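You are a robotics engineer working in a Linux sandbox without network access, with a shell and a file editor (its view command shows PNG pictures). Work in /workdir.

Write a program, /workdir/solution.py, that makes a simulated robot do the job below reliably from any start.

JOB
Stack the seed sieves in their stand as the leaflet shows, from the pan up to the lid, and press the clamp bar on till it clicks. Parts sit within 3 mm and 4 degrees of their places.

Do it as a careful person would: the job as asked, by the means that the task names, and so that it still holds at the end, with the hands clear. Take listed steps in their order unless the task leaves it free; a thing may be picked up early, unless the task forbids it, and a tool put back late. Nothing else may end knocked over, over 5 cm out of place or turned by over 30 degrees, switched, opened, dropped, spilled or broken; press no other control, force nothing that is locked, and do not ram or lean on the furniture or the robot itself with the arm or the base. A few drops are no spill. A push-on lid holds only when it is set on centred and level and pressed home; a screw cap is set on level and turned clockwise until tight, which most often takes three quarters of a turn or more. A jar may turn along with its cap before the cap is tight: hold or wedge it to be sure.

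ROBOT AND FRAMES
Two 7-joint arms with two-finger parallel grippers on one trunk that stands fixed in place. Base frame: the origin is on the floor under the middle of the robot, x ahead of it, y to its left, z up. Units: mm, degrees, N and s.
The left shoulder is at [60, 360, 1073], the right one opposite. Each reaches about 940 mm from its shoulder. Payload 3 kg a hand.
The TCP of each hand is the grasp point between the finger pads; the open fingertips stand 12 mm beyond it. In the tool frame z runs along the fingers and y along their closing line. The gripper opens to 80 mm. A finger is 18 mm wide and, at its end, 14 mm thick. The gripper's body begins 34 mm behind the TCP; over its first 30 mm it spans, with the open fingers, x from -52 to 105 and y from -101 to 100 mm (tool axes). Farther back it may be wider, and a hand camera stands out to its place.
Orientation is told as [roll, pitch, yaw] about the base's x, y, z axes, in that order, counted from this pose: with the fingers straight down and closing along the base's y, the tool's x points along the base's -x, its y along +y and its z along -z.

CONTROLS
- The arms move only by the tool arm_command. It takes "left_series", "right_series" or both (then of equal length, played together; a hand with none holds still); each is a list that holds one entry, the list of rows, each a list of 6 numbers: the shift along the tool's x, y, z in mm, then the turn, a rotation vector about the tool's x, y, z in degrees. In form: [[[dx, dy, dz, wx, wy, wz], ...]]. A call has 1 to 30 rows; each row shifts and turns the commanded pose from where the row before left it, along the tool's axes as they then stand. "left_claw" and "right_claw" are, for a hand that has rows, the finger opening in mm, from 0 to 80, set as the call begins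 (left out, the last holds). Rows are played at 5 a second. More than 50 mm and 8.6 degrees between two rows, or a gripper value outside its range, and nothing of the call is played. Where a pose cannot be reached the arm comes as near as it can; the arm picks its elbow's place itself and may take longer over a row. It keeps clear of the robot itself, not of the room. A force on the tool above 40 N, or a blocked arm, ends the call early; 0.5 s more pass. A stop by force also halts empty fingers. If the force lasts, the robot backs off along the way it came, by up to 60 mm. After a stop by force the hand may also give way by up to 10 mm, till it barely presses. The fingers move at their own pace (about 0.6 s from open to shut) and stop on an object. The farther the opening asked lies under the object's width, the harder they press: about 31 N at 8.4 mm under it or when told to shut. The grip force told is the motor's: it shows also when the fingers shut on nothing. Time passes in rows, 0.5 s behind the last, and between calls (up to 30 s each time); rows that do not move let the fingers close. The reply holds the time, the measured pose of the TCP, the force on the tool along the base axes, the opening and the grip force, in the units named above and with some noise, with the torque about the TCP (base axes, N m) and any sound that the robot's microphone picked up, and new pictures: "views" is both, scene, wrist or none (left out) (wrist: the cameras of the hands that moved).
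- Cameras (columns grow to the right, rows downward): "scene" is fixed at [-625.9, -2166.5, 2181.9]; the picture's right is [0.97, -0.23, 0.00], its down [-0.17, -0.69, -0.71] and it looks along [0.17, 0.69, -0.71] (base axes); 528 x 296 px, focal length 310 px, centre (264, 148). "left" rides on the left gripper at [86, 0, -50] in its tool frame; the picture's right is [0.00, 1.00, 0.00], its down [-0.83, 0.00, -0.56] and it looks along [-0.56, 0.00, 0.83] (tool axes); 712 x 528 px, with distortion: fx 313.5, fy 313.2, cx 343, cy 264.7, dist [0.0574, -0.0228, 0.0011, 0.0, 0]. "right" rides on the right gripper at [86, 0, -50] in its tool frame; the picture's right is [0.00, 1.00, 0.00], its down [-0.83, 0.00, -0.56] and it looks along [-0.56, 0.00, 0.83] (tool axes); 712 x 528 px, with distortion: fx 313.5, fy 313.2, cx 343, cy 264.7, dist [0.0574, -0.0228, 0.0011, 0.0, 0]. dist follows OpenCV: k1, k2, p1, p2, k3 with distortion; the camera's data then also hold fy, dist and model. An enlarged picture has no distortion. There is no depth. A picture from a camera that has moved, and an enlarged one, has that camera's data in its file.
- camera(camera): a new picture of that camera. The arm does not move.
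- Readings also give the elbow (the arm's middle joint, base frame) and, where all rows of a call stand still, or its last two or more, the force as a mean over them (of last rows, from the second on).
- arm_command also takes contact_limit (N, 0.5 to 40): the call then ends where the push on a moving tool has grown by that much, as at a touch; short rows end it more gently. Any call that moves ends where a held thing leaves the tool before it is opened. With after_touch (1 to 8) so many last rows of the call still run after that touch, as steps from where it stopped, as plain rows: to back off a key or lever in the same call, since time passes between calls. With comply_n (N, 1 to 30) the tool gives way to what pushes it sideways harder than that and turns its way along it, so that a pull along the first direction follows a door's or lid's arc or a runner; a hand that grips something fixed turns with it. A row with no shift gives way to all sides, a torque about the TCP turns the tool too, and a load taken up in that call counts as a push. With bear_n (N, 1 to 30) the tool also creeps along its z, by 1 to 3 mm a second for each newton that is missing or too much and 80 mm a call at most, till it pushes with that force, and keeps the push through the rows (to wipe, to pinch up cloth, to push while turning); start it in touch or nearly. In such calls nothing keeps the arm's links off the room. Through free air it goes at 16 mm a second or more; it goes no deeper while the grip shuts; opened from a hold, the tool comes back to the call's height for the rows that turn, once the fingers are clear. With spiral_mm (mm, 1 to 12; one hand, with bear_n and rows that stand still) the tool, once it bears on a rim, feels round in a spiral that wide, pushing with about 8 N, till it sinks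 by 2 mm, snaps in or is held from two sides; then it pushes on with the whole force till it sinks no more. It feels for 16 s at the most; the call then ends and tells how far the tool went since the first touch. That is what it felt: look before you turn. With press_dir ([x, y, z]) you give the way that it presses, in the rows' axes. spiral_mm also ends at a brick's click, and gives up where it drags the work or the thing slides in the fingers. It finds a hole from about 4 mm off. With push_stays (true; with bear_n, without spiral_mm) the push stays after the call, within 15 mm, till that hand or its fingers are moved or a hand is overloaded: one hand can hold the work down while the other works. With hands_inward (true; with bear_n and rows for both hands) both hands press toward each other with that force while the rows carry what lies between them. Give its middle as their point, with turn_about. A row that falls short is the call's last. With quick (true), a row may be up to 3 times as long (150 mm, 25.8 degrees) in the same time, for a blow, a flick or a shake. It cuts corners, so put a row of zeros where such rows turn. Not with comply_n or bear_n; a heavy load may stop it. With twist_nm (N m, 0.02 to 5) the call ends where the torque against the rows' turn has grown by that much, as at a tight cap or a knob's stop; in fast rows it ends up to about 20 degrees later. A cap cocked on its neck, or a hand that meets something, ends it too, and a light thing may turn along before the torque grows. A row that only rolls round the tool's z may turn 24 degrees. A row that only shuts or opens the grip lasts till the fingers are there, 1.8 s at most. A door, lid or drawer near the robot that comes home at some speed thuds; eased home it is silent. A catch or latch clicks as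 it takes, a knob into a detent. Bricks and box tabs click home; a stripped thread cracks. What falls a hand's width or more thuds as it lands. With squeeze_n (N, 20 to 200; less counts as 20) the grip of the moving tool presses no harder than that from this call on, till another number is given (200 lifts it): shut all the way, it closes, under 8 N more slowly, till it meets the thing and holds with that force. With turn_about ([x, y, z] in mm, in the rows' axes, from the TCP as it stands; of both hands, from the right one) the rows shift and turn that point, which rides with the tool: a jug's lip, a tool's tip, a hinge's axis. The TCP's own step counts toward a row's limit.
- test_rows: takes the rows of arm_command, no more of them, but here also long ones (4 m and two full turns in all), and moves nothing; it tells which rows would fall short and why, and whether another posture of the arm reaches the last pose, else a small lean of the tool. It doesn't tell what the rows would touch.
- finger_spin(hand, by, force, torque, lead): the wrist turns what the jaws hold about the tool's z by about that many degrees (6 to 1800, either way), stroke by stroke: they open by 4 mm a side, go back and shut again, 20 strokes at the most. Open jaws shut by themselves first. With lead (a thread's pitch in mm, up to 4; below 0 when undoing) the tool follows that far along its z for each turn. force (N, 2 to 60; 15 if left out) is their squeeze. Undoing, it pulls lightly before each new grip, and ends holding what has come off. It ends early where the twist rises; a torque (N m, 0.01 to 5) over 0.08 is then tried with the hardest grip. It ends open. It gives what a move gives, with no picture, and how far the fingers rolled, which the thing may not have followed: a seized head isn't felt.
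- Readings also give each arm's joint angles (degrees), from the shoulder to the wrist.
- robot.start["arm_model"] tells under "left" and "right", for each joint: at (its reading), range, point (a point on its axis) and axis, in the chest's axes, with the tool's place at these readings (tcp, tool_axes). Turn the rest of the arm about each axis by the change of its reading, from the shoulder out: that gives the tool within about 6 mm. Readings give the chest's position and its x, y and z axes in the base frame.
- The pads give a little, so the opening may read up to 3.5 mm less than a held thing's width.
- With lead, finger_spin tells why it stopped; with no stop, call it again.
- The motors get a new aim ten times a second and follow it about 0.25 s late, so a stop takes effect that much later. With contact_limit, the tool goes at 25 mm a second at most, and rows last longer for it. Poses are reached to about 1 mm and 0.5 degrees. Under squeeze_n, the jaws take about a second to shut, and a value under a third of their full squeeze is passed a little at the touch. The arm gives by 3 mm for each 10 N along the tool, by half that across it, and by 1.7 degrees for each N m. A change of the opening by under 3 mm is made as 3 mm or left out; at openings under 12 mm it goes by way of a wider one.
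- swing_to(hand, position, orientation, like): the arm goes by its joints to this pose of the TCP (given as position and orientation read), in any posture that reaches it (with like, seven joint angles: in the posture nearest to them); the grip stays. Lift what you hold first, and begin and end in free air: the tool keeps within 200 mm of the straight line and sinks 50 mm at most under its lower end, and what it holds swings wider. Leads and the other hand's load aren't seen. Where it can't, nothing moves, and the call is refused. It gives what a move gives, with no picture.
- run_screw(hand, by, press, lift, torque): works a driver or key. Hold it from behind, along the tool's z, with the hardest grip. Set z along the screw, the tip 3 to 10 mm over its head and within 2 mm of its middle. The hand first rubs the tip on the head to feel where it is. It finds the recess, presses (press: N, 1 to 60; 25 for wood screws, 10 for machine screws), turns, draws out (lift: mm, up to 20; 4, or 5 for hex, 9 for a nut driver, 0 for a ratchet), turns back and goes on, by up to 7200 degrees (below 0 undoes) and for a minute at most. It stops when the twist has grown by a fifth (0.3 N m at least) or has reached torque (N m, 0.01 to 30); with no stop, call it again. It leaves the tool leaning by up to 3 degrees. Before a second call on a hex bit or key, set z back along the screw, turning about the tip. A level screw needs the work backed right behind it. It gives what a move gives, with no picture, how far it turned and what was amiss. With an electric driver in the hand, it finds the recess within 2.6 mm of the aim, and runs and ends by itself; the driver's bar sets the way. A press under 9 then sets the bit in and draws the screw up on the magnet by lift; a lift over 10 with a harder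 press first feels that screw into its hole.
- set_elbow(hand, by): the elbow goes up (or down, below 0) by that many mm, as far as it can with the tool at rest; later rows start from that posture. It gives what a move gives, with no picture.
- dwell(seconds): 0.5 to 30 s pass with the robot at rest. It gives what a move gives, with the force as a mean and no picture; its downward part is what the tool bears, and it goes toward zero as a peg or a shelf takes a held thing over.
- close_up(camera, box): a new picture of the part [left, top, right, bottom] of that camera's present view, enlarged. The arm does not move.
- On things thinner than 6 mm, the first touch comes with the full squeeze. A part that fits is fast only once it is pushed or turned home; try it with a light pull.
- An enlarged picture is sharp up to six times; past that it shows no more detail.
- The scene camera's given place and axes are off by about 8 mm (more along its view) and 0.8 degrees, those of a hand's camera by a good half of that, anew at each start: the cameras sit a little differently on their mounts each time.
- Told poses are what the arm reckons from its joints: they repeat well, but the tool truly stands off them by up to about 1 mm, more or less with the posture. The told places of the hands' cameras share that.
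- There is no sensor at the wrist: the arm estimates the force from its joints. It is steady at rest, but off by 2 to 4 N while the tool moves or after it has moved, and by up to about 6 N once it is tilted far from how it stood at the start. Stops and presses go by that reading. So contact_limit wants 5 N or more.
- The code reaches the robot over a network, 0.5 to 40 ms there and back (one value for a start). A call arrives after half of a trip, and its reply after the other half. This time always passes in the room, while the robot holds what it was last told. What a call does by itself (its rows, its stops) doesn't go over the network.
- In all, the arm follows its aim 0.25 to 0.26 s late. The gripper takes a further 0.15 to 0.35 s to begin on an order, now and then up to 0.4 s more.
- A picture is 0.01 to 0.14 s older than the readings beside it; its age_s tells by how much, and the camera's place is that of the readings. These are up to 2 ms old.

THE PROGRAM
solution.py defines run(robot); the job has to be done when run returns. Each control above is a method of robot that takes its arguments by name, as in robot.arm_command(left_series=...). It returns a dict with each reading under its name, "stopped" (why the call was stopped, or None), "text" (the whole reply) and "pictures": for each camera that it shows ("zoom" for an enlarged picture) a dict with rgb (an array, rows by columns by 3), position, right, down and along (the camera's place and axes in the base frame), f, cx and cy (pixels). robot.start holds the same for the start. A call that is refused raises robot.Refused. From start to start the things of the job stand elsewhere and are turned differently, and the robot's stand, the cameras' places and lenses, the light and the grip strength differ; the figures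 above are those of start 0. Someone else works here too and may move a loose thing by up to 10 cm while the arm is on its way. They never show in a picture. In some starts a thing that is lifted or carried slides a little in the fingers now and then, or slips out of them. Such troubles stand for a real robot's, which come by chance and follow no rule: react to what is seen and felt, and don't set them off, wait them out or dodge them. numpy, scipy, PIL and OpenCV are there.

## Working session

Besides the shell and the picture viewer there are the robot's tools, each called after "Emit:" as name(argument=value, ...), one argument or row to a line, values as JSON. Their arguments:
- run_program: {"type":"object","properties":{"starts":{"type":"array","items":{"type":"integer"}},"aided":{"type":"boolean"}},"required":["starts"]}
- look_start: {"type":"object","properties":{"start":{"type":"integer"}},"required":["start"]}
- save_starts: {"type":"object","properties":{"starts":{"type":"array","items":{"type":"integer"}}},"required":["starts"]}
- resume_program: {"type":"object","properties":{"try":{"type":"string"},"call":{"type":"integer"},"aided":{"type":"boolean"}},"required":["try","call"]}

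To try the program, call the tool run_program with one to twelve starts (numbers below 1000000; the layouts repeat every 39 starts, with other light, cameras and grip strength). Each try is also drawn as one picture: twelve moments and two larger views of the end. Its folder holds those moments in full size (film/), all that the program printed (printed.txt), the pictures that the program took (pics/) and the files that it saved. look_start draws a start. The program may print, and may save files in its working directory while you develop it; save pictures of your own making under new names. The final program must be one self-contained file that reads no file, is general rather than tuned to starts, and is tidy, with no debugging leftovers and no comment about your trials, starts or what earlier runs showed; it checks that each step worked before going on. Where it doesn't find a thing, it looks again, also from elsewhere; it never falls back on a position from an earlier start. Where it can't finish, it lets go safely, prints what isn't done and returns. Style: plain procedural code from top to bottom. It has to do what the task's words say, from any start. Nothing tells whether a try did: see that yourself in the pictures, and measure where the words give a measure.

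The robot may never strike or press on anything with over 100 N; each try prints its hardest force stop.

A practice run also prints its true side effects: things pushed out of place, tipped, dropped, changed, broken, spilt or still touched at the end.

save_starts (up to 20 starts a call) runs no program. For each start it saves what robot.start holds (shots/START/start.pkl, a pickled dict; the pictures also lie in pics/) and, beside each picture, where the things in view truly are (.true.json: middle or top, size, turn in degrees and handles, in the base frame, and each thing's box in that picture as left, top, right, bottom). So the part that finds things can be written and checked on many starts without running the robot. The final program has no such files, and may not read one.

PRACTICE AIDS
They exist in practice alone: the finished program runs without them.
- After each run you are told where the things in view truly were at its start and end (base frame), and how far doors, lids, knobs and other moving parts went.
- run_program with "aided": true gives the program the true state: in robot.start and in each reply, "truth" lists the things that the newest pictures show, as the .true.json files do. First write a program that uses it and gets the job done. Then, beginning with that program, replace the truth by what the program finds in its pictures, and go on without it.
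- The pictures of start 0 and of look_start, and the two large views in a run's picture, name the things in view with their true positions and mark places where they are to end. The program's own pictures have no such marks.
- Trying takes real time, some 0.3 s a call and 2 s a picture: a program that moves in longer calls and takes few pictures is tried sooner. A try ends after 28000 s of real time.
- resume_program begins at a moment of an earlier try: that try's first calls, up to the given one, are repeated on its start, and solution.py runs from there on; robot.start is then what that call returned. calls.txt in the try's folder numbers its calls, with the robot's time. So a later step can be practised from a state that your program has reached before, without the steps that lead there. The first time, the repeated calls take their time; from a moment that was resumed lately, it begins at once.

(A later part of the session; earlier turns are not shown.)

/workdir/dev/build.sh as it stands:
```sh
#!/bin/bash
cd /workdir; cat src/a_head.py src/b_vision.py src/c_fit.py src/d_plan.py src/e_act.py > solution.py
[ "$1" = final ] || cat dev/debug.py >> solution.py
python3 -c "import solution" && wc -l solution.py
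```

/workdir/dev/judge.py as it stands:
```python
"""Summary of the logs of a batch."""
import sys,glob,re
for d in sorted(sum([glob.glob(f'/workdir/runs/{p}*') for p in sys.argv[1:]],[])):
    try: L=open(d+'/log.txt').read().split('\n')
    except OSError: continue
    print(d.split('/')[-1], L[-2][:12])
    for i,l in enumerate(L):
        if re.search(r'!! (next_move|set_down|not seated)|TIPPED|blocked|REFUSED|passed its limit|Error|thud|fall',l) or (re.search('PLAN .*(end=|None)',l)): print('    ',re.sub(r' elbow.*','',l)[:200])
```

```bash
cd /workdir && for s in 301 309; do grep -n -E "PLAN (blue|yellow|red)|refine (blue|yellow|red)|!!|FAKE|SEATED (blue|yellow|red)|has grown|touch" runs/036_start$s/log.txt | grep -v -E "touch_down|contact_limit=6" | sed -E 's/merit=[0-9.]+ //; s/point=\[[^]]*\] //; s/opening.*//; s/centre=\[[^]]*\] yaw=None//' | cut -c1-110 | head -48; echo; done
```

```text
81:  92.5 PLAN blue {hand=left yaw=160.00 pitch=5.00 put=100.00 spot=[300.0 120.0 740.0] 
93: 117.1 refine blue { label=334.00} [1.2 -2.7 5.3 0.3 0.2 -0.1]
94: 117.1 FAKE blue 14.00
95: 117.1 PLAN blue {hand=left yaw=160.00 pitch=5.00 put=100.00 spot=[300.0 120.0 740.0] 
102: 124.7 refine blue { label=334.00} [1.4 -3.1 6.4 0.2 0.2 -0.1]
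103: 124.7 PLAN blue {hand=left yaw=160.00 pitch=5.00 put=100.00 spot=[300.0 120.0 740.0] 
110: 133.3 refine blue { label=334.00} [1.4 -3.1 6.3 0.2 0.2 -0.1]
111: 133.3 PLAN blue {hand=left yaw=160.00 pitch=5.00 put=100.00 spot=[300.0 120.0 740.0] 
118: 140.7 refine blue { label=334.00} [1.5 -3.2 6.6 0.2 0.1 -0.1]
130: 168.8 PLAN blue {hand=left yaw=400.00 pitch=0.00 put=382.64 
140: 182.5 refine blue { label=274.00} [1.5 -3.1 6.5 0.2 0.1 -0.1]
141: 182.5 PLAN blue {hand=left yaw=400.00 pitch=0.00 put=382.64 
148: 186.5 refine blue { label=274.00} [1.5 -3.2 6.5 0.2 0.1 -0.1]
183: 208.4 SEATED blue { label=256.00}
239: 247.6 PLAN yellow {hand=right yaw=332.00 pitch=0.00 put=475.64 
250: 268.7 refine yellow { label=113.00} [-2.5 -1.1 5.2 0.2 -0.2 0.2]
251: 268.7 FAKE yellow 13.00
252: 268.7 PLAN yellow {hand=right yaw=142.00 pitch=0.00 put=385.64 
262: 284.1 refine yellow { label=208.00} [-2.5 -1.0 5.1 0.2 -0.2 0.2]
263: 284.1 FAKE yellow 13.00
264: 284.1 PLAN yellow {hand=right yaw=142.00 pitch=0.00 put=385.64 
271: 288.1 refine yellow { label=221.00} [-2.5 -1.2 5.4 0.2 -0.2 0.2]
272: 288.1 PLAN yellow {hand=right yaw=440.00 pitch=0.00 put=475.64 
282: 303.1 refine yellow { label=146.00} [-2.5 -1.2 5.3 0.2 -0.2 0.2]
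283: 303.1 PLAN yellow {hand=right yaw=365.00 pitch=0.00 put=475.64 
293: 316.3 refine yellow { label=112.00} [-2.5 -1.1 5.3 0.2 -0.2 0.2]
294: 316.3 PLAN yellow {hand=right yaw=331.00 pitch=0.00 put=475.64 
304: 328.6 refine yellow { label=112.00} [-2.5 -1.1 5.3 0.2 -0.2 0.2]
305: 328.6 PLAN yellow {hand=right yaw=331.00 pitch=0.00 put=475.64 
313: 333.3 refine yellow { label=112.00} [-2.5 -1.2 5.4 0.2 -0.2 0.2]
352: 356.8 SEATED yellow { label=258.00}
438: 449.8 PLAN red {hand=right yaw=316.00 pitch=0.00 put=475.64 
448: 463.6 refine red { label=96.00} [-2.8 -0.9 5.4 0.2 -0.2 0.3]
449: 463.6 FAKE red 266.00
450: 463.6 PLAN red {hand=right yaw=485.00 pitch=0.00 put=475.64 
460: 479.0 refine red { label=31.00} [-2.8 -0.9 5.3 0.2 -0.2 0.3]
461: 479.0 FAKE red 266.00
462: 479.0 PLAN red {hand=right yaw=485.00 pitch=0.00 put=475.64 
469: 483.0 refine red { label=206.00} [-2.8 -0.9 5.4 0.2 -0.2 0.3]
470: 483.0 PLAN red {hand=right yaw=425.00 pitch=0.00 put=475.64 
480: 497.1 refine red { label=136.00} [-2.8 -0.9 5.3 0.2 -0.2 0.3]
481: 497.1 PLAN red {hand=right yaw=355.00 pitch=0.00 put=475.64 
491: 510.1 refine red { label=97.00} [-2.8 -0.9 5.3 0.2 -0.2 0.3]
492: 510.1 PLAN red {hand=right yaw=316.00 pitch=0.00 put=475.64 
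502: 522.4 refine red { label=96.00} [-2.8 -0.9 5.3 0.2 -0.2 0.3]
503: 522.4 PLAN red {hand=right yaw=315.00 pitch=0.00 put=475.64 
510: 526.4 refine red { label=96.00} [-2.8 -1.0 5.4 0.2 -0.2 0.3]
546: 547.0 SEATED red { label=257.00}

85:  92.2 PLAN blue {hand=left yaw=176.00 pitch=15.00 put=176.00 spot=[510.0 -150.0 740.0] 
97: 113.2 refine blue { label=205.00} [0.9 -1.5 6.6 -0.1 -0.0 -0.1]
98: 113.2 FAKE blue 245.00
99: 113.2 PLAN blue {hand=left yaw=176.00 pitch=15.00 put=176.00 spot=[510.0 -150.0 740.0] 
106: 120.8 refine blue { label=245.00} [0.8 -1.7 7.6 -0.2 0.0 -0.1]
118: 143.2 PLAN blue {hand=left yaw=368.00 pitch=0.00 put=229.43 
128: 158.7 refine blue { label=206.00} [0.8 -1.7 7.6 -0.2 0.0 -0.1]
129: 158.7 PLAN blue {hand=left yaw=329.00 pitch=0.00 put=229.43 
139: 171.0 refine blue { label=206.00} [0.8 -1.6 7.6 -0.2 0.0 -0.1]
140: 171.0 PLAN blue {hand=left yaw=329.00 pitch=0.00 put=229.43 
147: 174.9 refine blue { label=206.00} [0.8 -1.7 7.6 -0.2 0.0 -0.1]
184: 198.7 SEATED blue { label=106.00}
242: 237.9 PLAN yellow {hand=left yaw=263.00 pitch=0.00 put=244.43 
252: 249.6 refine yellow { label=125.00} [1.9 -1.1 7.9 -0.1 -0.1 0.0]
253: 249.6 FAKE yellow 25.00
254: 249.6 PLAN yellow {hand=left yaw=163.00 pitch=0.00 put=244.43 
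264: 263.4 refine yellow { label=229.00} [1.9 -1.1 7.9 -0.1 -0.1 0.0]
265: 263.4 FAKE yellow 25.00
266: 263.4 PLAN yellow {hand=left yaw=163.00 pitch=0.00 put=244.43 
274: 268.1 refine yellow { label=243.00} [1.9 -1.2 8.0 -0.1 -0.1 0.0]
275: 268.1 PLAN yellow {hand=left yaw=378.00 pitch=0.00 put=241.43 
285: 285.2 refine yellow { label=123.00} [1.9 -1.2 8.0 -0.1 -0.1 0.0]
286: 285.2 PLAN yellow {hand=left yaw=261.00 pitch=0.00 put=244.43 
296: 299.4 refine yellow { label=125.00} [1.9 -1.2 8.0 -0.1 -0.1 0.0]
297: 299.4 PLAN yellow {hand=left yaw=263.00 pitch=0.00 put=244.43 
304: 303.4 refine yellow { label=125.00} [1.9 -1.2 8.1 -0.1 -0.1 0.0]
342: 324.0 SEATED yellow { label=106.00}
398: 359.9 PLAN red {hand=left yaw=357.00 pitch=0.00 put=244.43 
408: 372.7 refine red { label=219.00} [2.2 -1.2 8.2 -0.1 -0.1 0.0]
409: 372.7 FAKE red 29.00
410: 372.7 PLAN red {hand=left yaw=167.00 pitch=0.00 put=244.43 
420: 388.4 refine red { label=263.00} [2.2 -1.2 8.2 -0.1 -0.1 0.0]
421: 388.4 FAKE red 29.00
422: 388.4 PLAN red {hand=left yaw=167.00 pitch=0.00 put=244.43 
429: 392.4 refine red { label=231.00} [2.2 -1.2 8.2 -0.1 -0.1 0.0]
430: 392.4 PLAN red {hand=left yaw=369.00 pitch=0.00 put=244.43 
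440: 409.1 refine red { label=218.00} [2.2 -1.2 8.2 -0.1 -0.1 0.0]
441: 409.1 PLAN red {hand=left yaw=356.00 pitch=0.00 put=244.43 
451: 423.9 refine red { label=219.00} [2.2 -1.2 8.2 -0.1 -0.1 0.0]
487: 442.7 SEATED red { label=107.00}
```

```bash
cd /workdir && cat runs/0{2[0-9],3[1-6]}_*/printed.txt | grep -v "are stacked" | sort | uniq -c | sort -rn | head -40; ls -d runs/0{2[0-9],3[1-6]}_* | wc -l; grep -l "bar: it slipped" runs/*/printed.txt
```

```text
     13 pan: something is in the hand's way
      7 pan: it slipped out of the fingers
      7 pan: it is not where it was
      7 bar: dropped on purpose
      6 lid: dropped on purpose
      5 yellow: it is not where it was
      3 yellow: dropped on purpose
      3 red: it slipped out of the fingers
      3 orange: it is not where it was
      3 lid: it slipped out of the fingers
      3 blue: it is not where it was
      3 bar: it slipped out of the fingers
      2 yellow: it slipped out of the fingers
      2 refused left [ 630.  -10. 1040.] 200 -20 it found no way there; nothing moved
      2 red: it is not where it was
      2 pan: the hand did not get there
      2 pan: dropped on purpose
      2 orange: it slipped out of the fingers
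      2 orange: dropped on purpose
      2 green: it slipped out of the fingers
      2 green: it is not where it was
      2 blue: the hand has no room to seat it
      2 blue: the hand did not get there
      2 blue: it slipped out of the fingers
      1 yellow: the hand did not get there
      1 yellow {'name': 'yellow sieve', 'centre': [711.0, 508.0, 753.0], 'size': [59.0, 59.0, 27.0], 'yaw': -12.0, 'tilt': 0, 'foot_top_z': [740.0, 767.0]} [0. 0. 1.]
      1 yellow {'name': 'yellow sieve', 'centre': [621.0, 219.0, 1030.0], 'size': [59.0, 59.0, 27.0], 'yaw': 9.0, 'tilt': 0, 'foot_top_z': [1016.0, 1043.0]} [0. 0. 1.]
      1 yellow {'name': 'yellow sieve', 'centre': [566.0, 419.0, 753.0], 'size': [59.0, 59.0, 27.0], 'yaw': -9.0, 'tilt': 0, 'foot_top_z': [740.0, 767.0]} [0. 0. 1.]
      1 refused left [ 500.  350. 1420.] -90 0 it found no way there; nothing moved
      1 refused left [ 326.2 -301.4 1040. ] 200 55 it found no way there; nothing moved
      1 red {'name': 'red sieve', 'centre': [838.0, 275.0, 753.0], 'size': [59.0, 59.0, 27.0], 'yaw': 96.0, 'tilt': 0, 'foot_top_z': [740.0, 767.0]} [0. 0. 1.]
      1 red {'name': 'red sieve', 'centre': [686.0, -228.0, 753.0], 'size': [59.0, 59.0, 27.0], 'yaw': -38.0, 'tilt': 0, 'foot_top_z': [740.0, 767.0]} [0. 0. 1.]
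      1 pan {'name': 'seed pan', 'centre': [762.0, 174.0, 753.0], 'size': [59.0, 59.0, 27.0], 'yaw': 92.0, 'tilt': 0, 'foot_top_z': [740.0, 767.0]} [0. 0. 1.]
      1 pan {'name': 'seed pan', 'centre': [717.0, -403.0, 753.0], 'size': [59.0, 59.0, 27.0], 'yaw': -15.0, 'tilt': 0, 'foot_top_z': [740.0, 767.0]} [0. 0. 1.]
      1 orange: the hand has no room to seat it
      1 orange {'name': 'orange sieve', 'centre': [665.0, 494.0, 769.0], 'size': [59.0, 59.0, 27.0], 'yaw': 67.0, 'tilt': 90, 'foot_top_z': [733.0, 806.0]} [-0.34 -0.94 -0.  ]
      1 ok right [ 500. -350. 1420.] 90 0 [  3.  -9.  -1.  76.  -0. 113. -88.] [  93. -360. 1398.] None
      1 ok right [ 349.  113. 1040.] 212 50 [ 49.  -5.   7. 138. -91.  18. -72.] [  86. -314. 1395.] None
      1 ok left [ 628.6  -86.2 1040. ] 110 55 [ 35.  20.   3. 107.  83.  26.  76.] [ 212.  251. 1341.] None
      1 ok left [ 628.6  -86.2 1040. ] 110 55 [ 34.  20.   3. 107.  83.  26.  76.] [ 212.  251. 1341.] None
75
runs/018_start122/printed.txt
runs/018_start128/printed.txt
runs/025_start159/printed.txt
runs/030_start207/printed.txt
runs/032_start295/printed.txt
```

```bash
cd /workdir && dev/build.sh && df -h /workdir | tail -1
```

```text
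1457 solution.py
/dev/vda        252G  8.6G   73G  11% /
```

Emit:
run_program(
  starts=[1000,2001,3002,4003,5004,6005,7006,8007,9008,10009,11010,12011],
)

```text
start 1000: the program ran to its end; ended at 546 s after 250 calls; force stops 0; side effects: none; picture: runs/037_start1000/film.png
truly, at the start (base frame, mm): sieve stand middle [773.0, -94.0, 832.0], turned 173.0 degrees; seed pan middle [668.0, 45.0, 753.0], turned 149.0 degrees; blue sieve middle [465.0, 88.0, 753.0], turned 14.0 degrees; green sieve middle [258.0, 23.0, 753.0], turned -76.0 degrees; yellow sieve middle [771.0, 85.0, 753.0], turned 126.0 degrees; orange sieve middle [557.0, 33.0, 753.0], turned 83.0 degrees; red sieve middle [679.0, 146.0, 753.0], turned -96.0 degrees; sieve lid middle [360.0, 49.0, 753.0], turned 118.0 degrees; clamp bar middle [516.0, -105.0, 746.0], turned -161.0 degrees; leaflet middle [627.0, -281.0, 873.0], turned 177.0 degrees
truly, at the end (base frame, mm): sieve stand middle [773.0, -94.0, 832.0], turned 173.0 degrees; seed pan middle [773.0, -94.0, 767.0], turned 149.0 degrees; blue sieve middle [773.0, -94.0, 788.0], turned -6.0 degrees; green sieve middle [774.0, -93.0, 809.0], turned -6.0 degrees; yellow sieve middle [774.0, -92.0, 830.0], turned -7.0 degrees; orange sieve middle [774.0, -93.0, 851.0], turned -7.0 degrees; red sieve middle [773.0, -93.0, 872.0], turned -7.0 degrees; sieve lid middle [773.0, -93.0, 893.0], turned 119.0 degrees; clamp bar middle [773.0, -94.0, 913.0], turned 174.0 degrees
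The sieves are stacked and the bar has clicked home.

start 2001: the program ran to its end; ended at 691 s after 293 calls; force stops 1, the hardest at 40 N; side effects: none; picture: runs/037_start2001/film.png
truly, at the start (base frame, mm): sieve stand middle [557.0, -100.0, 832.0], turned -174.0 degrees; seed pan middle [512.0, -255.0, 753.0], turned 114.0 degrees; blue sieve middle [840.0, 49.0, 753.0], turned 162.0 degrees; green sieve middle [316.0, 26.0, 753.0], turned -45.0 degrees; yellow sieve middle [784.0, -74.0, 753.0], turned -145.0 degrees; orange sieve middle [447.0, 44.0, 753.0], turned -7.0 degrees; red sieve middle [579.0, 12.0, 753.0], turned -72.0 degrees; sieve lid middle [262.0, -245.0, 753.0], turned -5.0 degrees; clamp bar middle [404.0, -133.0, 746.0], turned -90.0 degrees; leaflet middle [580.0, -439.0, 873.0], turned -178.0 degrees
truly, at the end (base frame, mm): sieve stand middle [557.0, -100.0, 832.0], turned -174.0 degrees; seed pan middle [558.0, -100.0, 767.0], turned 92.0 degrees; blue sieve middle [557.0, -100.0, 788.0], turned -175.0 degrees; green sieve middle [557.0, -100.0, 809.0], turned -174.0 degrees; yellow sieve middle [556.0, -100.0, 830.0], turned -174.0 degrees; orange sieve middle [557.0, -100.0, 851.0], turned -174.0 degrees; red sieve middle [557.0, -100.0, 872.0], turned -174.0 degrees; sieve lid middle [557.0, -101.0, 893.0], turned -5.0 degrees; clamp bar middle [557.0, -100.0, 913.0], turned -174.0 degrees
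pan: it is not where it was
The sieves are stacked and the bar has clicked home.

start 3002: the program ran to its end; ended at 652 s after 261 calls; force stops 0; side effects: none; picture: runs/037_start3002/film.png
truly, at the start (base frame, mm): sieve stand middle [749.0, -90.0, 832.0], turned -100.0 degrees; seed pan middle [625.0, -253.0, 753.0], turned 97.0 degrees; blue sieve middle [676.0, 88.0, 753.0], turned -133.0 degrees; green sieve middle [636.0, -353.0, 753.0], turned 136.0 degrees; yellow sieve middle [749.0, 226.0, 753.0], turned 51.0 degrees; orange sieve middle [871.0, -32.0, 753.0], turned -70.0 degrees; red sieve middle [588.0, -78.0, 753.0], turned 3.0 degrees; sieve lid middle [896.0, -234.0, 753.0], turned -101.0 degrees; clamp bar middle [762.0, -312.0, 746.0], turned -57.0 degrees
truly, at the end (base frame, mm): sieve stand middle [750.0, -90.0, 832.0], turned -100.0 degrees; seed pan middle [750.0, -90.0, 767.0], turned 103.0 degrees; blue sieve middle [750.0, -90.0, 788.0], turned -100.0 degrees; green sieve middle [750.0, -90.0, 809.0], turned -100.0 degrees; yellow sieve middle [751.0, -90.0, 830.0], turned -101.0 degrees; orange sieve middle [752.0, -90.0, 851.0], turned -100.0 degrees; red sieve middle [751.0, -90.0, 872.0], turned -100.0 degrees; sieve lid middle [750.0, -90.0, 893.0], turned -101.0 degrees; clamp bar middle [750.0, -90.0, 913.0], turned -100.0 degrees
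pan: it is not where it was
The sieves are stacked and the bar has clicked home.

start 4003: the program ran to its end; ended at 538 s after 245 calls; force stops 0; side effects: none; picture: runs/037_start4003/film.png
truly, at the start (base frame, mm): sieve stand middle [773.0, -94.0, 832.0], turned 173.0 degrees; seed pan middle [668.0, 45.0, 753.0], turned 149.0 degrees; blue sieve middle [465.0, 88.0, 753.0], turned 14.0 degrees; green sieve middle [258.0, 23.0, 753.0], turned -76.0 degrees; yellow sieve middle [771.0, 85.0, 753.0], turned 126.0 degrees; orange sieve middle [557.0, 33.0, 753.0], turned 83.0 degrees; red sieve middle [679.0, 146.0, 753.0], turned -96.0 degrees; clamp bar middle [516.0, -105.0, 746.0], turned -161.0 degrees; leaflet middle [627.0, -281.0, 873.0], turned 177.0 degrees
truly, at the end (base frame, mm): sieve stand middle [773.0, -94.0, 832.0], turned 173.0 degrees; seed pan middle [773.0, -94.0, 767.0], turned 149.0 degrees; blue sieve middle [773.0, -93.0, 788.0], turned -7.0 degrees; green sieve middle [773.0, -94.0, 809.0], turned -7.0 degrees; yellow sieve middle [773.0, -93.0, 830.0], turned -7.0 degrees; orange sieve middle [773.0, -93.0, 851.0], turned -7.0 degrees; red sieve middle [773.0, -93.0, 872.0], turned -7.0 degrees; sieve lid middle [773.0, -92.0, 893.0], turned 119.0 degrees; clamp bar middle [773.0, -94.0, 913.0], turned 174.0 degrees
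The sieves are stacked and the bar has clicked home.

start 5004: the program ran to its end; ended at 624 s after 269 calls; force stops 1, the hardest at 40 N; side effects: none; picture: runs/037_start5004/film.png
truly, at the start (base frame, mm): sieve stand middle [557.0, -100.0, 832.0], turned -174.0 degrees; seed pan middle [512.0, -255.0, 753.0], turned 114.0 degrees; blue sieve middle [840.0, 49.0, 753.0], turned 162.0 degrees; green sieve middle [316.0, 26.0, 753.0], turned -45.0 degrees; yellow sieve middle [784.0, -74.0, 753.0], turned -145.0 degrees; orange sieve middle [447.0, 44.0, 753.0], turned -7.0 degrees; red sieve middle [579.0, 12.0, 753.0], turned -72.0 degrees; sieve lid middle [262.0, -245.0, 753.0], turned -5.0 degrees; clamp bar middle [404.0, -133.0, 746.0], turned -90.0 degrees; leaflet middle [580.0, -439.0, 873.0], turned -178.0 degrees
truly, at the end (base frame, mm): sieve stand middle [557.0, -100.0, 832.0], turned -174.0 degrees; seed pan middle [557.0, -100.0, 767.0], turned 118.0 degrees; blue sieve middle [558.0, -100.0, 788.0], turned -174.0 degrees; green sieve middle [557.0, -100.0, 809.0], turned -174.0 degrees; yellow sieve middle [557.0, -100.0, 830.0], turned -173.0 degrees; orange sieve middle [557.0, -101.0, 851.0], turned -174.0 degrees; red sieve middle [557.0, -101.0, 872.0], turned -174.0 degrees; sieve lid middle [557.0, -101.0, 893.0], turned -9.0 degrees; clamp bar middle [557.0, -100.0, 913.0], turned 6.0 degrees
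The sieves are stacked and the bar has clicked home.

start 6005: the program ran to its end; ended at 569 s after 237 calls; force stops 1, the hardest at 40 N; side effects: none; picture: runs/037_start6005/film.png
truly, at the start (base frame, mm): sieve stand middle [749.0, -90.0, 832.0], turned -100.0 degrees; seed pan middle [625.0, -253.0, 753.0], turned 97.0 degrees; blue sieve middle [676.0, 88.0, 753.0], turned -133.0 degrees; green sieve middle [636.0, -353.0, 753.0], turned 136.0 degrees; yellow sieve middle [749.0, 226.0, 753.0], turned 51.0 degrees; orange sieve middle [871.0, -32.0, 753.0], turned -70.0 degrees; red sieve middle [588.0, -78.0, 753.0], turned 3.0 degrees; sieve lid middle [896.0, -234.0, 753.0], turned -101.0 degrees; clamp bar middle [762.0, -312.0, 746.0], turned -57.0 degrees
truly, at the end (base frame, mm): sieve stand middle [750.0, -90.0, 832.0], turned -100.0 degrees; seed pan middle [750.0, -90.0, 767.0], turned 99.0 degrees; blue sieve middle [750.0, -90.0, 788.0], turned -101.0 degrees; green sieve middle [750.0, -90.0, 809.0], turned -101.0 degrees; yellow sieve middle [750.0, -90.0, 830.0], turned -100.0 degrees; orange sieve middle [750.0, -90.0, 851.0], turned -101.0 degrees; red sieve middle [750.0, -90.0, 872.0], turned -101.0 degrees; sieve lid middle [749.0, -90.0, 893.0], turned -100.0 degrees; clamp bar middle [750.0, -90.0, 913.0], turned -100.0 degrees
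The sieves are stacked and the bar has clicked home.

start 7006: the program ran to its end; ended at 590 s after 263 calls; force stops 0; side effects: none; picture: runs/037_start7006/film.png
truly, at the start (base frame, mm): sieve stand middle [773.0, -94.0, 832.0], turned 173.0 degrees; seed pan middle [668.0, 45.0, 753.0], turned 149.0 degrees; blue sieve middle [465.0, 88.0, 753.0], turned 14.0 degrees; green sieve middle [258.0, 23.0, 753.0], turned -76.0 degrees; yellow sieve middle [771.0, 85.0, 753.0], turned 126.0 degrees; orange sieve middle [557.0, 33.0, 753.0], turned 83.0 degrees; red sieve middle [679.0, 146.0, 753.0], turned -96.0 degrees; sieve lid middle [360.0, 49.0, 753.0], turned 118.0 degrees; clamp bar middle [516.0, -105.0, 746.0], turned -161.0 degrees; leaflet middle [627.0, -281.0, 873.0], turned 177.0 degrees
truly, at the end (base frame, mm): sieve stand middle [773.0, -94.0, 832.0], turned 173.0 degrees; seed pan middle [773.0, -94.0, 767.0], turned 149.0 degrees; blue sieve middle [773.0, -94.0, 788.0], turned -7.0 degrees; green sieve middle [773.0, -94.0, 809.0], turned -7.0 degrees; yellow sieve middle [774.0, -94.0, 830.0], turned -7.0 degrees; orange sieve middle [773.0, -93.0, 851.0], turned -7.0 degrees; red sieve middle [773.0, -93.0, 872.0], turned -7.0 degrees; sieve lid middle [773.0, -94.0, 893.0], turned 119.0 degrees; clamp bar middle [773.0, -94.0, 913.0], turned 173.0 degrees
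green: it is not where it was
The sieves are stacked and the bar has clicked home.

start 8007: the program ran to its end; ended at 648 s after 276 calls; force stops 0; side effects: none; picture: runs/037_start8007/film.png
truly, at the start (base frame, mm): sieve stand middle [557.0, -100.0, 832.0], turned -174.0 degrees; seed pan middle [512.0, -255.0, 753.0], turned 114.0 degrees; blue sieve middle [840.0, 49.0, 753.0], turned 162.0 degrees; green sieve middle [316.0, 26.0, 753.0], turned -45.0 degrees; yellow sieve middle [784.0, -74.0, 753.0], turned -145.0 degrees; orange sieve middle [447.0, 44.0, 753.0], turned -7.0 degrees; red sieve middle [579.0, 12.0, 753.0], turned -72.0 degrees; clamp bar middle [404.0, -133.0, 746.0], turned -90.0 degrees; leaflet middle [580.0, -439.0, 873.0], turned -178.0 degrees
truly, at the end (base frame, mm): sieve stand middle [557.0, -100.0, 832.0], turned -174.0 degrees; seed pan middle [558.0, -99.0, 767.0], turned 113.0 degrees; blue sieve middle [558.0, -100.0, 788.0], turned -175.0 degrees; green sieve middle [558.0, -100.0, 809.0], turned -174.0 degrees; yellow sieve middle [557.0, -101.0, 830.0], turned -174.0 degrees; orange sieve middle [557.0, -100.0, 851.0], turned -174.0 degrees; red sieve middle [557.0, -100.0, 872.0], turned -174.0 degrees; sieve lid middle [557.0, -100.0, 893.0], turned -9.0 degrees; clamp bar middle [557.0, -100.0, 913.0], turned 6.0 degrees
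The sieves are stacked and the bar has clicked home.

start 9008: the program ran to its end; ended at 829 s after 343 calls; force stops 0; side effects: none; picture: runs/037_start9008/film.png
truly, at the start (base frame, mm): sieve stand middle [749.0, -90.0, 832.0], turned -100.0 degrees; seed pan middle [625.0, -253.0, 753.0], turned 97.0 degrees; blue sieve middle [676.0, 88.0, 753.0], turned -133.0 degrees; green sieve middle [636.0, -353.0, 753.0], turned 136.0 degrees; yellow sieve middle [749.0, 226.0, 753.0], turned 51.0 degrees; orange sieve middle [871.0, -32.0, 753.0], turned -70.0 degrees; red sieve middle [588.0, -78.0, 753.0], turned 3.0 degrees; sieve lid middle [896.0, -234.0, 753.0], turned -101.0 degrees; clamp bar middle [762.0, -312.0, 746.0], turned -57.0 degrees
truly, at the end (base frame, mm): sieve stand middle [750.0, -90.0, 832.0], turned -100.0 degrees; seed pan middle [750.0, -91.0, 767.0], turned 100.0 degrees; blue sieve middle [750.0, -91.0, 788.0], turned -102.0 degrees; green sieve middle [751.0, -90.0, 809.0], turned -101.0 degrees; yellow sieve middle [750.0, -90.0, 830.0], turned -100.0 degrees; orange sieve middle [750.0, -90.0, 851.0], turned -100.0 degrees; red sieve middle [750.0, -90.0, 872.0], turned -100.0 degrees; sieve lid middle [749.0, -90.0, 893.0], turned -107.0 degrees; clamp bar middle [750.0, -90.0, 913.0], turned -101.0 degrees
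yellow: it is not where it was
yellow: the hand has no room to seat it
lid: it slipped out of the fingers
lid: it slipped out of the fingers
The sieves are stacked and the bar has clicked home.

start 10009: the program ran to its end; ended at 526 s after 245 calls; force stops 0; side effects: none; picture: runs/037_start10009/film.png
truly, at the start (base frame, mm): sieve stand middle [773.0, -94.0, 832.0], turned 173.0 degrees; seed pan middle [668.0, 45.0, 753.0], turned 149.0 degrees; blue sieve middle [465.0, 88.0, 753.0], turned 14.0 degrees; green sieve middle [258.0, 23.0, 753.0], turned -76.0 degrees; yellow sieve middle [771.0, 85.0, 753.0], turned 126.0 degrees; orange sieve middle [557.0, 33.0, 753.0], turned 83.0 degrees; red sieve middle [679.0, 146.0, 753.0], turned -96.0 degrees; sieve lid middle [360.0, 49.0, 753.0], turned 118.0 degrees; clamp bar middle [516.0, -105.0, 746.0], turned -161.0 degrees; leaflet middle [627.0, -281.0, 873.0], turned 177.0 degrees
truly, at the end (base frame, mm): sieve stand middle [773.0, -94.0, 832.0], turned 173.0 degrees; seed pan middle [774.0, -93.0, 767.0], turned 148.0 degrees; blue sieve middle [773.0, -94.0, 788.0], turned -6.0 degrees; green sieve middle [774.0, -93.0, 809.0], turned -7.0 degrees; yellow sieve middle [774.0, -93.0, 830.0], turned -7.0 degrees; orange sieve middle [774.0, -93.0, 851.0], turned -6.0 degrees; red sieve middle [773.0, -93.0, 872.0], turned -7.0 degrees; sieve lid middle [773.0, -94.0, 893.0], turned 119.0 degrees; clamp bar middle [773.0, -94.0, 913.0], turned 173.0 degrees
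The sieves are stacked and the bar has clicked home.

start 11010: the program ran to its end; ended at 1935 s after 764 calls; force stops 0; side effects: sv lid on the floor; picture: runs/037_start11010/film.png
truly, at the start (base frame, mm): sieve stand middle [557.0, -100.0, 832.0], turned -174.0 degrees; seed pan middle [512.0, -255.0, 753.0], turned 114.0 degrees; blue sieve middle [840.0, 49.0, 753.0], turned 162.0 degrees; yellow sieve middle [784.0, -74.0, 753.0], turned -145.0 degrees; orange sieve middle [447.0, 44.0, 753.0], turned -7.0 degrees; red sieve middle [579.0, 12.0, 753.0], turned -72.0 degrees; sieve lid middle [262.0, -245.0, 753.0], turned -5.0 degrees; clamp bar middle [404.0, -133.0, 746.0], turned -90.0 degrees; leaflet middle [580.0, -439.0, 873.0], turned -178.0 degrees
truly, at the end (base frame, mm): sieve stand middle [557.0, -100.0, 832.0], turned -174.0 degrees; seed pan middle [557.0, -101.0, 767.0], turned 113.0 degrees; blue sieve middle [557.0, -101.0, 788.0], turned -176.0 degrees; green sieve middle [557.0, -102.0, 809.0], turned -174.0 degrees; yellow sieve middle [557.0, -103.0, 830.0], turned -174.0 degrees; orange sieve middle [558.0, -104.0, 851.0], turned -174.0 degrees; red sieve middle [558.0, -105.0, 872.0], turned -175.0 degrees; sieve lid middle [294.0, 96.0, 16.0], turned 146.0 degrees; clamp bar middle [404.0, -133.0, 746.0], turned -90.0 degrees
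orange: it slipped out of the fingers
red: it slipped out of the fingers
lid: it slipped out of the fingers
lid: something is in the hand's way
lid: something is in the hand's way
lid: it is not where it was
lid: it is not where it was
lid: it is not where it was
lid: it is not where it was
lid: it is not where it was
lid: it is not where it was
lid: it is not where it was
lid: it is not where it was
lid: it is not where it was
lid: it is not where it was
lid: it is not where it was
lid: it is not where it was
Not in place: lid, bar

start 12011: the program ran to its end; ended at 650 s after 270 calls; force stops 0; side effects: none; picture: runs/037_start12011/film.png
truly, at the start (base frame, mm): sieve stand middle [749.0, -90.0, 832.0], turned -100.0 degrees; seed pan middle [625.0, -253.0, 753.0], turned 97.0 degrees; blue sieve middle [676.0, 88.0, 753.0], turned -133.0 degrees; green sieve middle [636.0, -353.0, 753.0], turned 136.0 degrees; yellow sieve middle [749.0, 226.0, 753.0], turned 51.0 degrees; orange sieve middle [871.0, -32.0, 753.0], turned -70.0 degrees; red sieve middle [588.0, -78.0, 753.0], turned 3.0 degrees; sieve lid middle [896.0, -234.0, 753.0], turned -101.0 degrees; clamp bar middle [762.0, -312.0, 746.0], turned -57.0 degrees
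truly, at the end (base frame, mm): sieve stand middle [750.0, -90.0, 832.0], turned -100.0 degrees; seed pan middle [750.0, -90.0, 767.0], turned 99.0 degrees; blue sieve middle [751.0, -90.0, 788.0], turned -100.0 degrees; green sieve middle [750.0, -89.0, 809.0], turned -100.0 degrees; yellow sieve middle [751.0, -90.0, 830.0], turned -101.0 degrees; orange sieve middle [751.0, -90.0, 851.0], turned -100.0 degrees; red sieve middle [751.0, -90.0, 872.0], turned -100.0 degrees; sieve lid middle [751.0, -90.0, 893.0], turned -93.0 degrees; clamp bar middle [750.0, -90.0, 913.0], turned -101.0 degrees
lid: it slipped out of the fingers
The sieves are stacked and the bar has clicked home.
```

```bash
cd /workdir && python3 dev/judge.py 037_start11010 | cut -c1-220 | head -24; grep -n -E "SEATED|aim" runs/037_start11010/log.txt | cut -c1-120
```

```text
037_start11010 1934.9 END
      319.2       #133 r 12  -> [446.3 43.7 1007.9] [-0.3 -0.1 122.0] F [1.0 0.0 0.3] w 44.60 stopped in row 11 (right hand): the held thing left the tool; the commanded pose is now th thud
      321.8 !! next_move it slipped out of the fingers
      419.0       #179 l 12  -> [578.9 11.7 1012.4] [0.1 -0.1 -42.1] F [-1.5 1.0 -2.6] w 7.40 stopped in row 11 (left hand): the held thing left the tool; the commanded pose is now the thud
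      421.8 !! next_move it slipped out of the fingers
      534.8       #228 swing l -> [300.2 29.5 1040.3] [0.0 15.0 51.9] J (48 -23 1 149 19 53 89) w 0.00 stopped (left hand): the held thing left the tool; the commanded pose is now the measured  thud
      537.0 !! set_down it slipped out of the fingers
      537.0 !! next_move it slipped out of the fingers
      537.0       #229 swing l -> [420.6 100.1 1130.5] [-0.1 22.0 -9.9] J (32 -7 0 116 8 92 21) w 0.00  thud
      614.1 !! not seated lid None
      637.5 !! next_move something is in the hand's way
      712.3 !! not seated lid None
      738.1 !! next_move something is in the hand's way
      811.2 !! not seated lid None
      836.4 TIPPED lid [608.6 -78.2 748.4] up [3.4 1.8 9.2] merit 0.29 raised 23.00 1 
      836.4 !! next_move it is not where it was
      910.5 !! not seated lid None
      936.8 TIPPED lid [497.7 -95.2 767.7] up [5.3 0.7 -8.5] merit 0.31 raised 23.00 1 
      936.8 !! next_move it is not where it was
     1012.6 !! not seated lid None
     1036.7 TIPPED lid [609.1 -79.9 749.2] up [3.8 1.0 9.2] merit 0.32 raised 23.00 1 
     1036.7 !! next_move it is not where it was
     1109.9 !! not seated lid None
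     1135.6 TIPPED lid [498.5 -95.6 770.0] up [5.6 -0.1 -8.3] merit 0.32 raised 23.00 1 
71:  88.6    aim [558.0 -101.8 754.0]  consensus 
80:  94.5 SEATED pan {centre=[558.3 -100.9 753.3] yaw=None}
156: 188.9    aim [554.9 -99.5 775.0]  consensus 
169: 191.5    aim [555.4 -100.2 775.0]  consensus 
179: 197.2 SEATED blue {centre=[556.7 -101.5 773.6] yaw=None label=95.00}
235: 245.8    aim [556.7 -99.6 796.0]  consensus 
245: 251.8 SEATED green {centre=[555.8 -99.7 794.3] yaw=None label=96.00}
291: 290.4    aim [556.8 -101.1 817.0]  consensus 
301: 296.5 SEATED yellow {centre=[556.5 -101.4 816.4] yaw=None label=96.00}
395: 393.3    aim [555.6 -100.4 838.0]  consensus 
405: 399.3 SEATED orange {centre=[556.5 -100.6 837.0] yaw=None label=96.00}
496: 488.8    aim [557.1 -101.0 859.0]  consensus 
507: 495.3 SEATED red {centre=[557.8 -101.3 857.8] yaw=None label=96.00}
```

```bash
cd /workdir && sed -n 497,548p runs/037_start11010/log.txt | grep -v "   fit" | cut -c1-260; grep -n -B8 "something is in the hand" runs/037_start11010/log.txt | grep -v "   fit" | cut -c1-230 | head -24
```

```text
 488.8       #210 r 1 {contact_limit=9.00} -> [558.2 -101.2 892.5] [-0.1 0.8 -45.4] F [0.0 0.5 2.0] w 57.70   elbow (209 -274 1351)
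 489.9       #211 r 1 {contact_limit=9.00} -> [558.1 -102.4 892.5] [-0.1 0.8 -45.4] F [-0.1 0.9 1.7] w 57.70   elbow (209 -274 1351)
 490.6       #212 r 10 {contact_limit=6.00} -> [558.4 -102.9 883.3] [0.1 1.0 -45.0] F [0.6 0.2 2.9] w 57.70 stopped in row 10 (right hand): the force on the tool changed by as much as was asked; the  elbow (213 -272 1348)
 493.3 touch_down left 0.59
 493.3       #213 r 1 {right_claw=72.00} -> [558.1 -101.9 883.3] [0.1 1.0 -45.0] F [0.7 0.3 1.4] w 71.60   elbow (213 -272 1347)
 494.2       #214 r 3  -> [557.1 -102.4 948.9] [0.1 1.0 -45.1] F [0.6 1.2 -0.3] w 71.60   elbow (183 -291 1367)
 495.3       #215 picture right
 495.3    label 96.00 this 96.00
 495.3 SEATED red {centre=[557.8 -101.3 857.8] yaw=None label=96.00}
 495.3 PLAN lid {merit=14.67 hand=left yaw=52.00 pitch=15.00 point=[261.9 -247.1 766.5] put=52.00 spot=[300.0 30.0 740.0] opening=45.00} 3.98
 495.3       #216 r 4  -> [558.1 -103.1 1040.4] [-0.1 1.1 -45.1] F [1.5 0.8 0.5] w 71.60   elbow (152 -311 1382)
 502.6       #217 swing r -> [539.8 -350.2 1300.4] [0.0 0.1 89.9] J (4 -12 -3 98 -1 94 -88) w 71.60   elbow (74 -363 1399)
 507.1       #218 swing l -> [262.1 -247.1 1039.8] [-0.1 15.2 52.0] J (68 14 1 108 16 52 112) w 80.00   elbow (116 217 1361)
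 512.7       #219 l 4  -> [261.8 -246.4 985.6] [0.2 14.9 52.1] F [1.5 1.0 0.6] w 80.00   elbow (123 199 1350)
 514.0       #220 l 1 {left_claw=45.00} -> [261.8 -246.4 985.7] [0.2 14.9 52.1] F [1.5 1.0 0.5] w 45.00   elbow (123 199 1350)
 515.4       #221 l 4 {contact_limit=9.00} -> [262.3 -247.2 832.0] [0.2 14.9 52.1] F [-1.2 1.6 -0.1] w 45.00   elbow (152 137 1293)
 522.0       #222 picture left
 522.0 ANY lid [261.7 -244.8 740.6] up [0.0 -0.0 10.0] merit 1.12 raised 0.00 1 
 522.0 refine lid {centre=[261.7 -245.0 740.0] yaw=None} [1.0 0.7 2.5 -0.1 0.1 0.2]
 522.0 PLAN lid {merit=13.67 hand=left yaw=52.00 pitch=15.00 point=[261.7 -245.0 766.5] put=52.00 spot=[300.0 30.0 740.0] opening=45.00} 4.79
 522.0       #223 l 1 {contact_limit=9.00} -> [261.5 -244.9 791.4] [-0.1 15.2 52.0] F [-0.5 1.0 -0.5] w 45.00   elbow (161 122 1273)
 529.2       #224 l 1 {contact_limit=9.00} -> [262.6 -245.5 766.2] [-0.4 14.7 51.8] F [-0.6 -0.8 0.1] w 45.00   elbow (165 111 1257)
 530.7       #225 picture left
 530.7 refine lid {centre=[261.7 -244.8 740.0] yaw=None} [1.0 0.7 2.6 -0.1 0.1 0.2]
 530.7       #226 l 1 {left_claw=0.00} -> [262.5 -245.6 766.3] [-0.4 14.7 51.8] F [-0.6 -0.9 0.1] w 18.30   elbow (165 111 1257)
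 532.1       #227 l 11  -> [263.6 -245.7 1040.4] [0.4 14.8 52.1] F [1.8 1.1 -2.3] w 18.00   elbow (119 217 1361)
 534.8       #228 swing l -> [300.2 29.5 1040.3] [0.0 15.0 51.9] J (48 -23 1 149 19 53 89) w 0.00 stopped (left hand): the held thing left the tool; the commanded pose is now the measured  thud elbow (25 396 1396)
 537.0 !! set_down it slipped out of the fingers
 537.0 !! next_move it slipped out of the fingers
 537.0       #229 swing l -> [420.6 100.1 1130.5] [-0.1 22.0 -9.9] J (32 -7 0 116 8 92 21) w 0.00  thud elbow (96 338 1397)
 539.4       #230 l 1 {left_claw=80.00} -> [420.6 100.0 1130.5] [-0.1 22.0 -9.9] F [-2.0 0.5 -3.5] w 80.00   elbow (96 338 1397)
 540.7       #231 picture left
 540.7       #232 swing l -> [600.3 170.2 1099.9] [0.0 11.7 -100.0] J (27 5 -4 108 -12 70 -73) w 80.00   elbow (158 317 1381)
 543.7       #233 picture left
 543.7       #234 swing l -> [739.8 80.2 1089.6] [-0.3 22.1 170.0] J (23 22 0 93 -8 44 -162) w 80.00   elbow (239 284 1336)
 546.7       #235 picture left
 546.7       #236 swing l -> [539.5 350.2 1299.5] [-0.1 0.1 -90.0] J (2 -12 -1 98 0 94 -89) w 80.00   elbow (74 361 1399)
 549.3       #237 swing r -> [420.2 -99.9 1130.4] [0.2 21.8 10.1] J (27 -7 5 116 9 92 20) w 71.60   elbow (93 -335 1397)
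 552.5       #238 r 1 {right_claw=80.00} -> [420.3 -99.9 1130.4] [0.1 22.2 10.1] F [0.2 0.9 1.0] w 79.70   elbow (95 -335 1397)
 553.5       #239 picture right
 553.5       #240 swing r -> [600.8 -169.8 1099.8] [0.1 12.0 100.4] J (22 5 0 108 -12 70 -73) w 79.70   elbow (160 -318 1381)
 556.5       #241 picture right
 556.5       #242 swing r -> [739.7 -79.8 1090.3] [-0.1 22.1 -169.9] J (22 22 1 93 -7 44 -163) w 79.70   elbow (239 -285 1336)
 559.5       #243 picture right
 559.5       #244 swing r -> [729.1 -40.5 1060.3] [0.1 29.9 119.8] J (33 39 0 67 -31 78 -80) w 79.70   elbow (280 -218 1269)
 575.4       #245 picture right
579- 614.1 !! not seated lid None
580- 614.1 PLAN lid {merit=14.67 hand=right yaw=76.00 pitch=15.00 point=[606.0 -75.0 766.5] put=76.00 spot=[330.0 30.0 740.0] opening=45.00} 12.54
581- 614.1       #263 r 3  -> [557.4 -100.1 1039.1] [0.0 -0.4 2.3] F [-0.1 0.3 0.5] w 44.60   elbow (152 -313 1383)
582- 628.0       #264 swing r -> [605.8 -75.0 1040.5] [-0.2 14.9 76.0] J (28 19 3 96 -12 76 -41) w 44.60   elbow (219 -270 1344)
583- 630.3       #265 r 4  -> [606.1 -74.3 984.4] [0.3 15.2 76.1] F [0.1 1.1 2.9] w 44.60   elbow (233 -264 1333)
584- 631.6       #266 r 4 {contact_limit=9.00} -> [606.7 -73.9 895.8] [0.1 14.9 76.0] F [-0.9 0.5 4.0] w 44.60 stopped in row 3 (right hand): the force on the tool changed by as much as was asked; the   elbow (257 -248 1308)
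585- 636.3       #267 r 2 {contact_limit=12.00} -> [606.4 -74.5 892.6] [-0.1 14.9 75.9] F [0.7 1.2 1.2] w 44.60 stopped in row 1 (right hand): the force on the tool changed by as much as was asked; the   elbow (258 -247 1307)
586: 637.5 !! next_move something is in the hand's way
--
633- 712.3 !! not seated lid None
634- 712.3 PLAN lid {merit=14.67 hand=right yaw=116.00 pitch=15.00 point=[504.0 -84.0 766.5] put=116.00 spot=[300.0 30.0 740.0] opening=45.00} 13.54
635- 712.3       #301 r 3  -> [555.6 -101.1 1040.2] [0.0 0.0 2.7] F [0.4 1.6 -0.6] w 44.60   elbow (150 -311 1383)
636- 727.2       #302 swing r -> [504.4 -83.7 1040.4] [-0.2 15.3 115.8] J (35 -1 1 124 -17 60 -70) w 44.60   elbow (123 -314 1390)
637- 730.2       #303 r 4  -> [503.8 -84.0 984.3] [0.2 14.7 116.3] F [-0.3 0.3 2.8] w 44.60   elbow (143 -301 1383)
638- 731.6       #304 r 4 {contact_limit=9.00} -> [504.3 -84.1 874.8] [-0.1 14.7 116.2] F [0.6 -0.1 1.9] w 44.60 stopped in row 4 (right hand): the force on the tool changed by as much as was asked; the   elbow (194 -268 1356)
639- 737.0       #305 r 1 {contact_limit=12.00} -> [504.4 -83.9 874.3] [-0.7 14.8 116.0] F [0.9 -0.1 2.8] w 44.60 stopped in row 1 (right hand): the force on the tool changed by as much as was asked; the   elbow (194 -269 1356)
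640: 738.1 !! next_move something is in the hand's way
```

```bash
cd /workdir && grep -h -E "held thing left" runs/0{2[0-9],3[1-7]}_*/log.txt | grep -c . ; for f in runs/0{1[0-9],2[0-9],3[1-7]}_*/log.txt; do [ -f $f ] && grep -H -E "held thing left" $f | sed -E 's/runs\///; s/\/log.txt://; s/stopped.*//; s/F \[[^]]*\]//; s/J \([^)]*\)//' | tr -s ' ' | cut -c1-120; done | head -70
```

```text
30
011_start78 386.1 #180 r 9 -> [632.9 8.2 985.8] [0.1 0.1 118.1] w 39.40 
011_start79 180.6 #91 l 9 -> [852.0 18.1 983.9] [0.1 34.8 -174.5] w 0.80 
011_start84 948.7 #429 l 9 -> [311.1 -2.1 985.9] [-0.1 0.0 -9.4] w 26.60 
011_start85 418.7 #197 l 9 -> [752.9 114.3 984.6] [0.0 -0.1 -135.7] w 0.00 
011_start88 91.0 #44 r 9 -> [825.9 -25.3 985.3] [-0.1 24.8 -174.1] w 47.50 
011_start89 375.4 #192 r 7 -> [454.0 -35.1 985.3] [0.0 0.0 140.2] w 0.00 
014_start91 112.9 #50 r 5 {contact_limit=9.00} -> [692.5 -175.0 880.3] [-0.1 0.1 31.9] w 28.40 
015_start93 238.7 #120 r 12 -> [632.9 -86.9 1039.9] [-0.4 0.0 -160.2] w 47.80 
015_start93 299.2 #147 swing r -> [597.8 -63.2 1041.9] [0.0 0.1 134.7] w 13.80 
015_start93 398.1 #197 l 12 -> [441.9 118.4 846.8] [0.0 -0.2 -71.8] w 5.80 
015_start94 423.6 #195 l 5 -> [746.2 4.7 992.8] [-0.1 5.0 50.2] w 0.00 
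015_start95 104.9 #47 swing r -> [546.6 26.1 1045.9] [-0.2 0.2 -17.0] w 15.00 
015_start96 636.1 #281 l 12 -> [707.7 47.9 1030.5] [-0.4 0.2 -126.0] w 0.00 
015_start97 150.4 #73 swing l -> [405.0 49.0 1055.1] [-0.4 0.2 179.1] w 13.00 
015_start97 361.4 #178 r 12 -> [772.8 -87.6 995.6] [0.3 0.0 -64.9] w 0.00 
015_start98 159.8 #66 r 12 -> [688.9 -180.6 863.5] [-0.2 0.4 130.2] w 11.20 
015_start99 191.0 #90 l 12 -> [816.4 81.6 869.0] [-0.1 5.0 162.3] w 5.20 
015_start99 401.7 #186 r 11 -> [863.0 -45.7 1037.0] [0.0 29.9 -167.9] w 0.00 
015_start99 460.4 #212 r 11 -> [859.6 -42.7 1040.2] [0.1 29.9 -168.0] w 18.90 
016_start104 276.9 #137 swing l -> [805.4 85.9 1039.2] [0.3 4.9 162.2] w 4.20 
016_start105 193.7 #96 swing r -> [689.9 -57.2 1042.5] [-0.6 0.0 41.9] w 4.40 
016_start109 65.4 #30 r 5 {contact_limit=9.00} -> [478.5 1.8 917.2] [0.1 0.4 52.3] w 46.60 
016_start110 199.6 #83 l 12 -> [630.8 -117.5 961.9] [0.2 0.1 -23.0] w 4.20 
016_start114 399.1 #201 l 12 -> [553.1 88.8 939.3] [0.0 0.1 9.9] w 0.00 
016_start115 64.2 #30 r 5 {contact_limit=9.00} -> [528.4 -21.6 858.7] [-0.2 0.1 19.8] w 0.00 
016_start115 312.3 #148 r 12 -> [726.9 -31.2 1006.8] [0.1 0.3 41.0] w 0.00 
018_start118 441.1 #183 l 12 -> [772.5 127.4 903.2] [0.2 -0.2 172.0] w 26.50 
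018_start118 596.5 #253 l 12 -> [689.4 121.3 1039.6] [-0.2 0.1 -0.1] w 0.00 
018_start121 395.1 #169 swing r -> [434.7 63.6 1041.0] [0.3 0.3 109.4] w 23.60 
018_start122 483.2 #204 r 12 -> [330.1 -143.2 864.7] [0.2 0.0 129.7] w 0.00 
018_start122 646.5 #279 r 12 -> [703.8 -104.7 833.0] [0.0 0.0 -163.6] w 0.00 
018_start125 336.9 #150 r 12 -> [739.9 -118.2 963.6] [0.1 10.2 -167.7] w 44.50 
018_start128 751.6 #273 l 12 -> [360.6 60.6 952.5] [0.0 0.0 14.5] w 0.00 
018_start151 382.5 #167 r 12 -> [700.5 105.0 858.6] [-0.4 -0.1 57.8] w 0.00 
019_start0 292.8 #115 r 12 -> [677.0 -350.2 801.0] [0.1 -25.0 76.0] w 46.10 
023_start109 388.9 #141 l 12 -> [317.6 -146.9 1019.3] [0.2 0.2 -167.0] w 5.60 
023_start109 765.5 #304 l 12 -> [705.4 -56.7 1040.6] [0.1 -0.3 9.6] w 0.00 
025_start155 203.3 #74 r 5 {contact_limit=9.00} -> [751.1 -90.5 971.0] [0.2 -0.3 46.7] w 18.10 
025_start159 405.1 #181 swing l -> [527.1 59.8 1074.8] [-0.1 0.0 49.8] w 0.00 
025_start159 534.0 #244 r 12 -> [628.5 -1.2 832.6] [0.2 -0.1 178.9] w 0.00 
025_start161 311.3 #127 r 12 -> [584.2 129.4 1039.6] [-0.2 0.1 -136.0] w 0.00 
025_start166 77.8 #30 r 5 {contact_limit=9.00} -> [618.8 10.8 873.5] [0.0 -0.2 151.8] w 45.70 
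026_start189 152.8 #66 l 5 {contact_limit=9.00} -> [576.1 65.4 827.0] [-0.3 0.1 -58.2] w 5.80 
026_start189 394.0 #169 l 12 -> [732.3 1.2 874.6] [-0.1 0.1 -61.0] w 33.40 
027_start176 535.3 #232 r 12 -> [709.9 -3.2 846.7] [-0.3 0.1 -42.1] w 5.70 
029_start199 302.2 #135 r 12 -> [797.7 -138.3 915.7] [0.0 4.9 -80.4] w 15.10 
029_start199 493.3 #228 l 12 -> [524.6 40.2 990.6] [0.1 0.1 160.1] w 0.00 
029_start201 229.8 #107 r 11 -> [841.0 -142.5 978.9] [0.2 10.0 -164.3] w 5.40 
029_start210 63.5 #29 r 5 {contact_limit=9.00} -> [476.6 -11.0 857.8] [0.0 0.1 38.6] w 47.80 
031_start273 79.2 #29 r 5 {contact_limit=9.00} -> [799.3 -87.1 822.2] [-0.1 0.1 20.8] w 33.60 
032_start286 81.0 #30 r 5 {contact_limit=9.00} -> [697.1 -175.6 823.3] [0.0 -0.3 31.5] w 28.20 
032_start289 72.8 #26 r 12 -> [337.8 70.8 973.7] [-0.1 0.2 140.0] w 31.30 
032_start291 436.0 #194 l 12 -> [706.5 48.9 996.0] [0.2 -0.2 -140.0] w 33.10 
032_start295 125.2 #51 r 12 -> [718.2 -111.4 1007.9] [0.0 0.1 132.0] w 9.00 
032_start295 233.5 #99 r 12 -> [295.8 56.6 967.8] [0.0 -0.2 41.0] w 5.90 
032_start295 480.6 #204 l 11 -> [828.6 64.7 872.9] [0.4 14.9 160.3] w 5.10 
032_start295 682.4 #289 l 12 -> [558.4 -138.5 839.1] [-0.1 0.0 -176.5] w 0.00 
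032_start295 740.7 #314 r 12 -> [525.0 -137.5 954.0] [0.0 0.5 -174.5] w 0.00 
033_start306 127.6 #48 l 11 -> [853.5 60.2 955.1] [-0.1 24.7 160.0] w 0.00 
037_start11010 319.2 #133 r 12 -> [446.3 43.7 1007.9] [-0.3 -0.1 122.0] w 44.60 
037_start11010 419.0 #179 l 12 -> [578.9 11.7 1012.4] [0.1 -0.1 -42.1] w 7.40 
037_start11010 534.8 #228 swing l -> [300.2 29.5 1040.3] [0.0 15.0 51.9] w 0.00 
037_start12011 483.1 #192 swing r -> [726.4 89.1 1037.8] [-0.1 35.2 -179.2] w 0.00 
037_start9008 638.2 #255 r 5 {contact_limit=9.00} -> [629.9 179.5 815.0] [0.2 34.7 180.0] w 0.00 
037_start9008 705.9 #281 r 12 -> [635.4 176.1 859.3] [-0.2 0.1 9.9] w 0.00 
```

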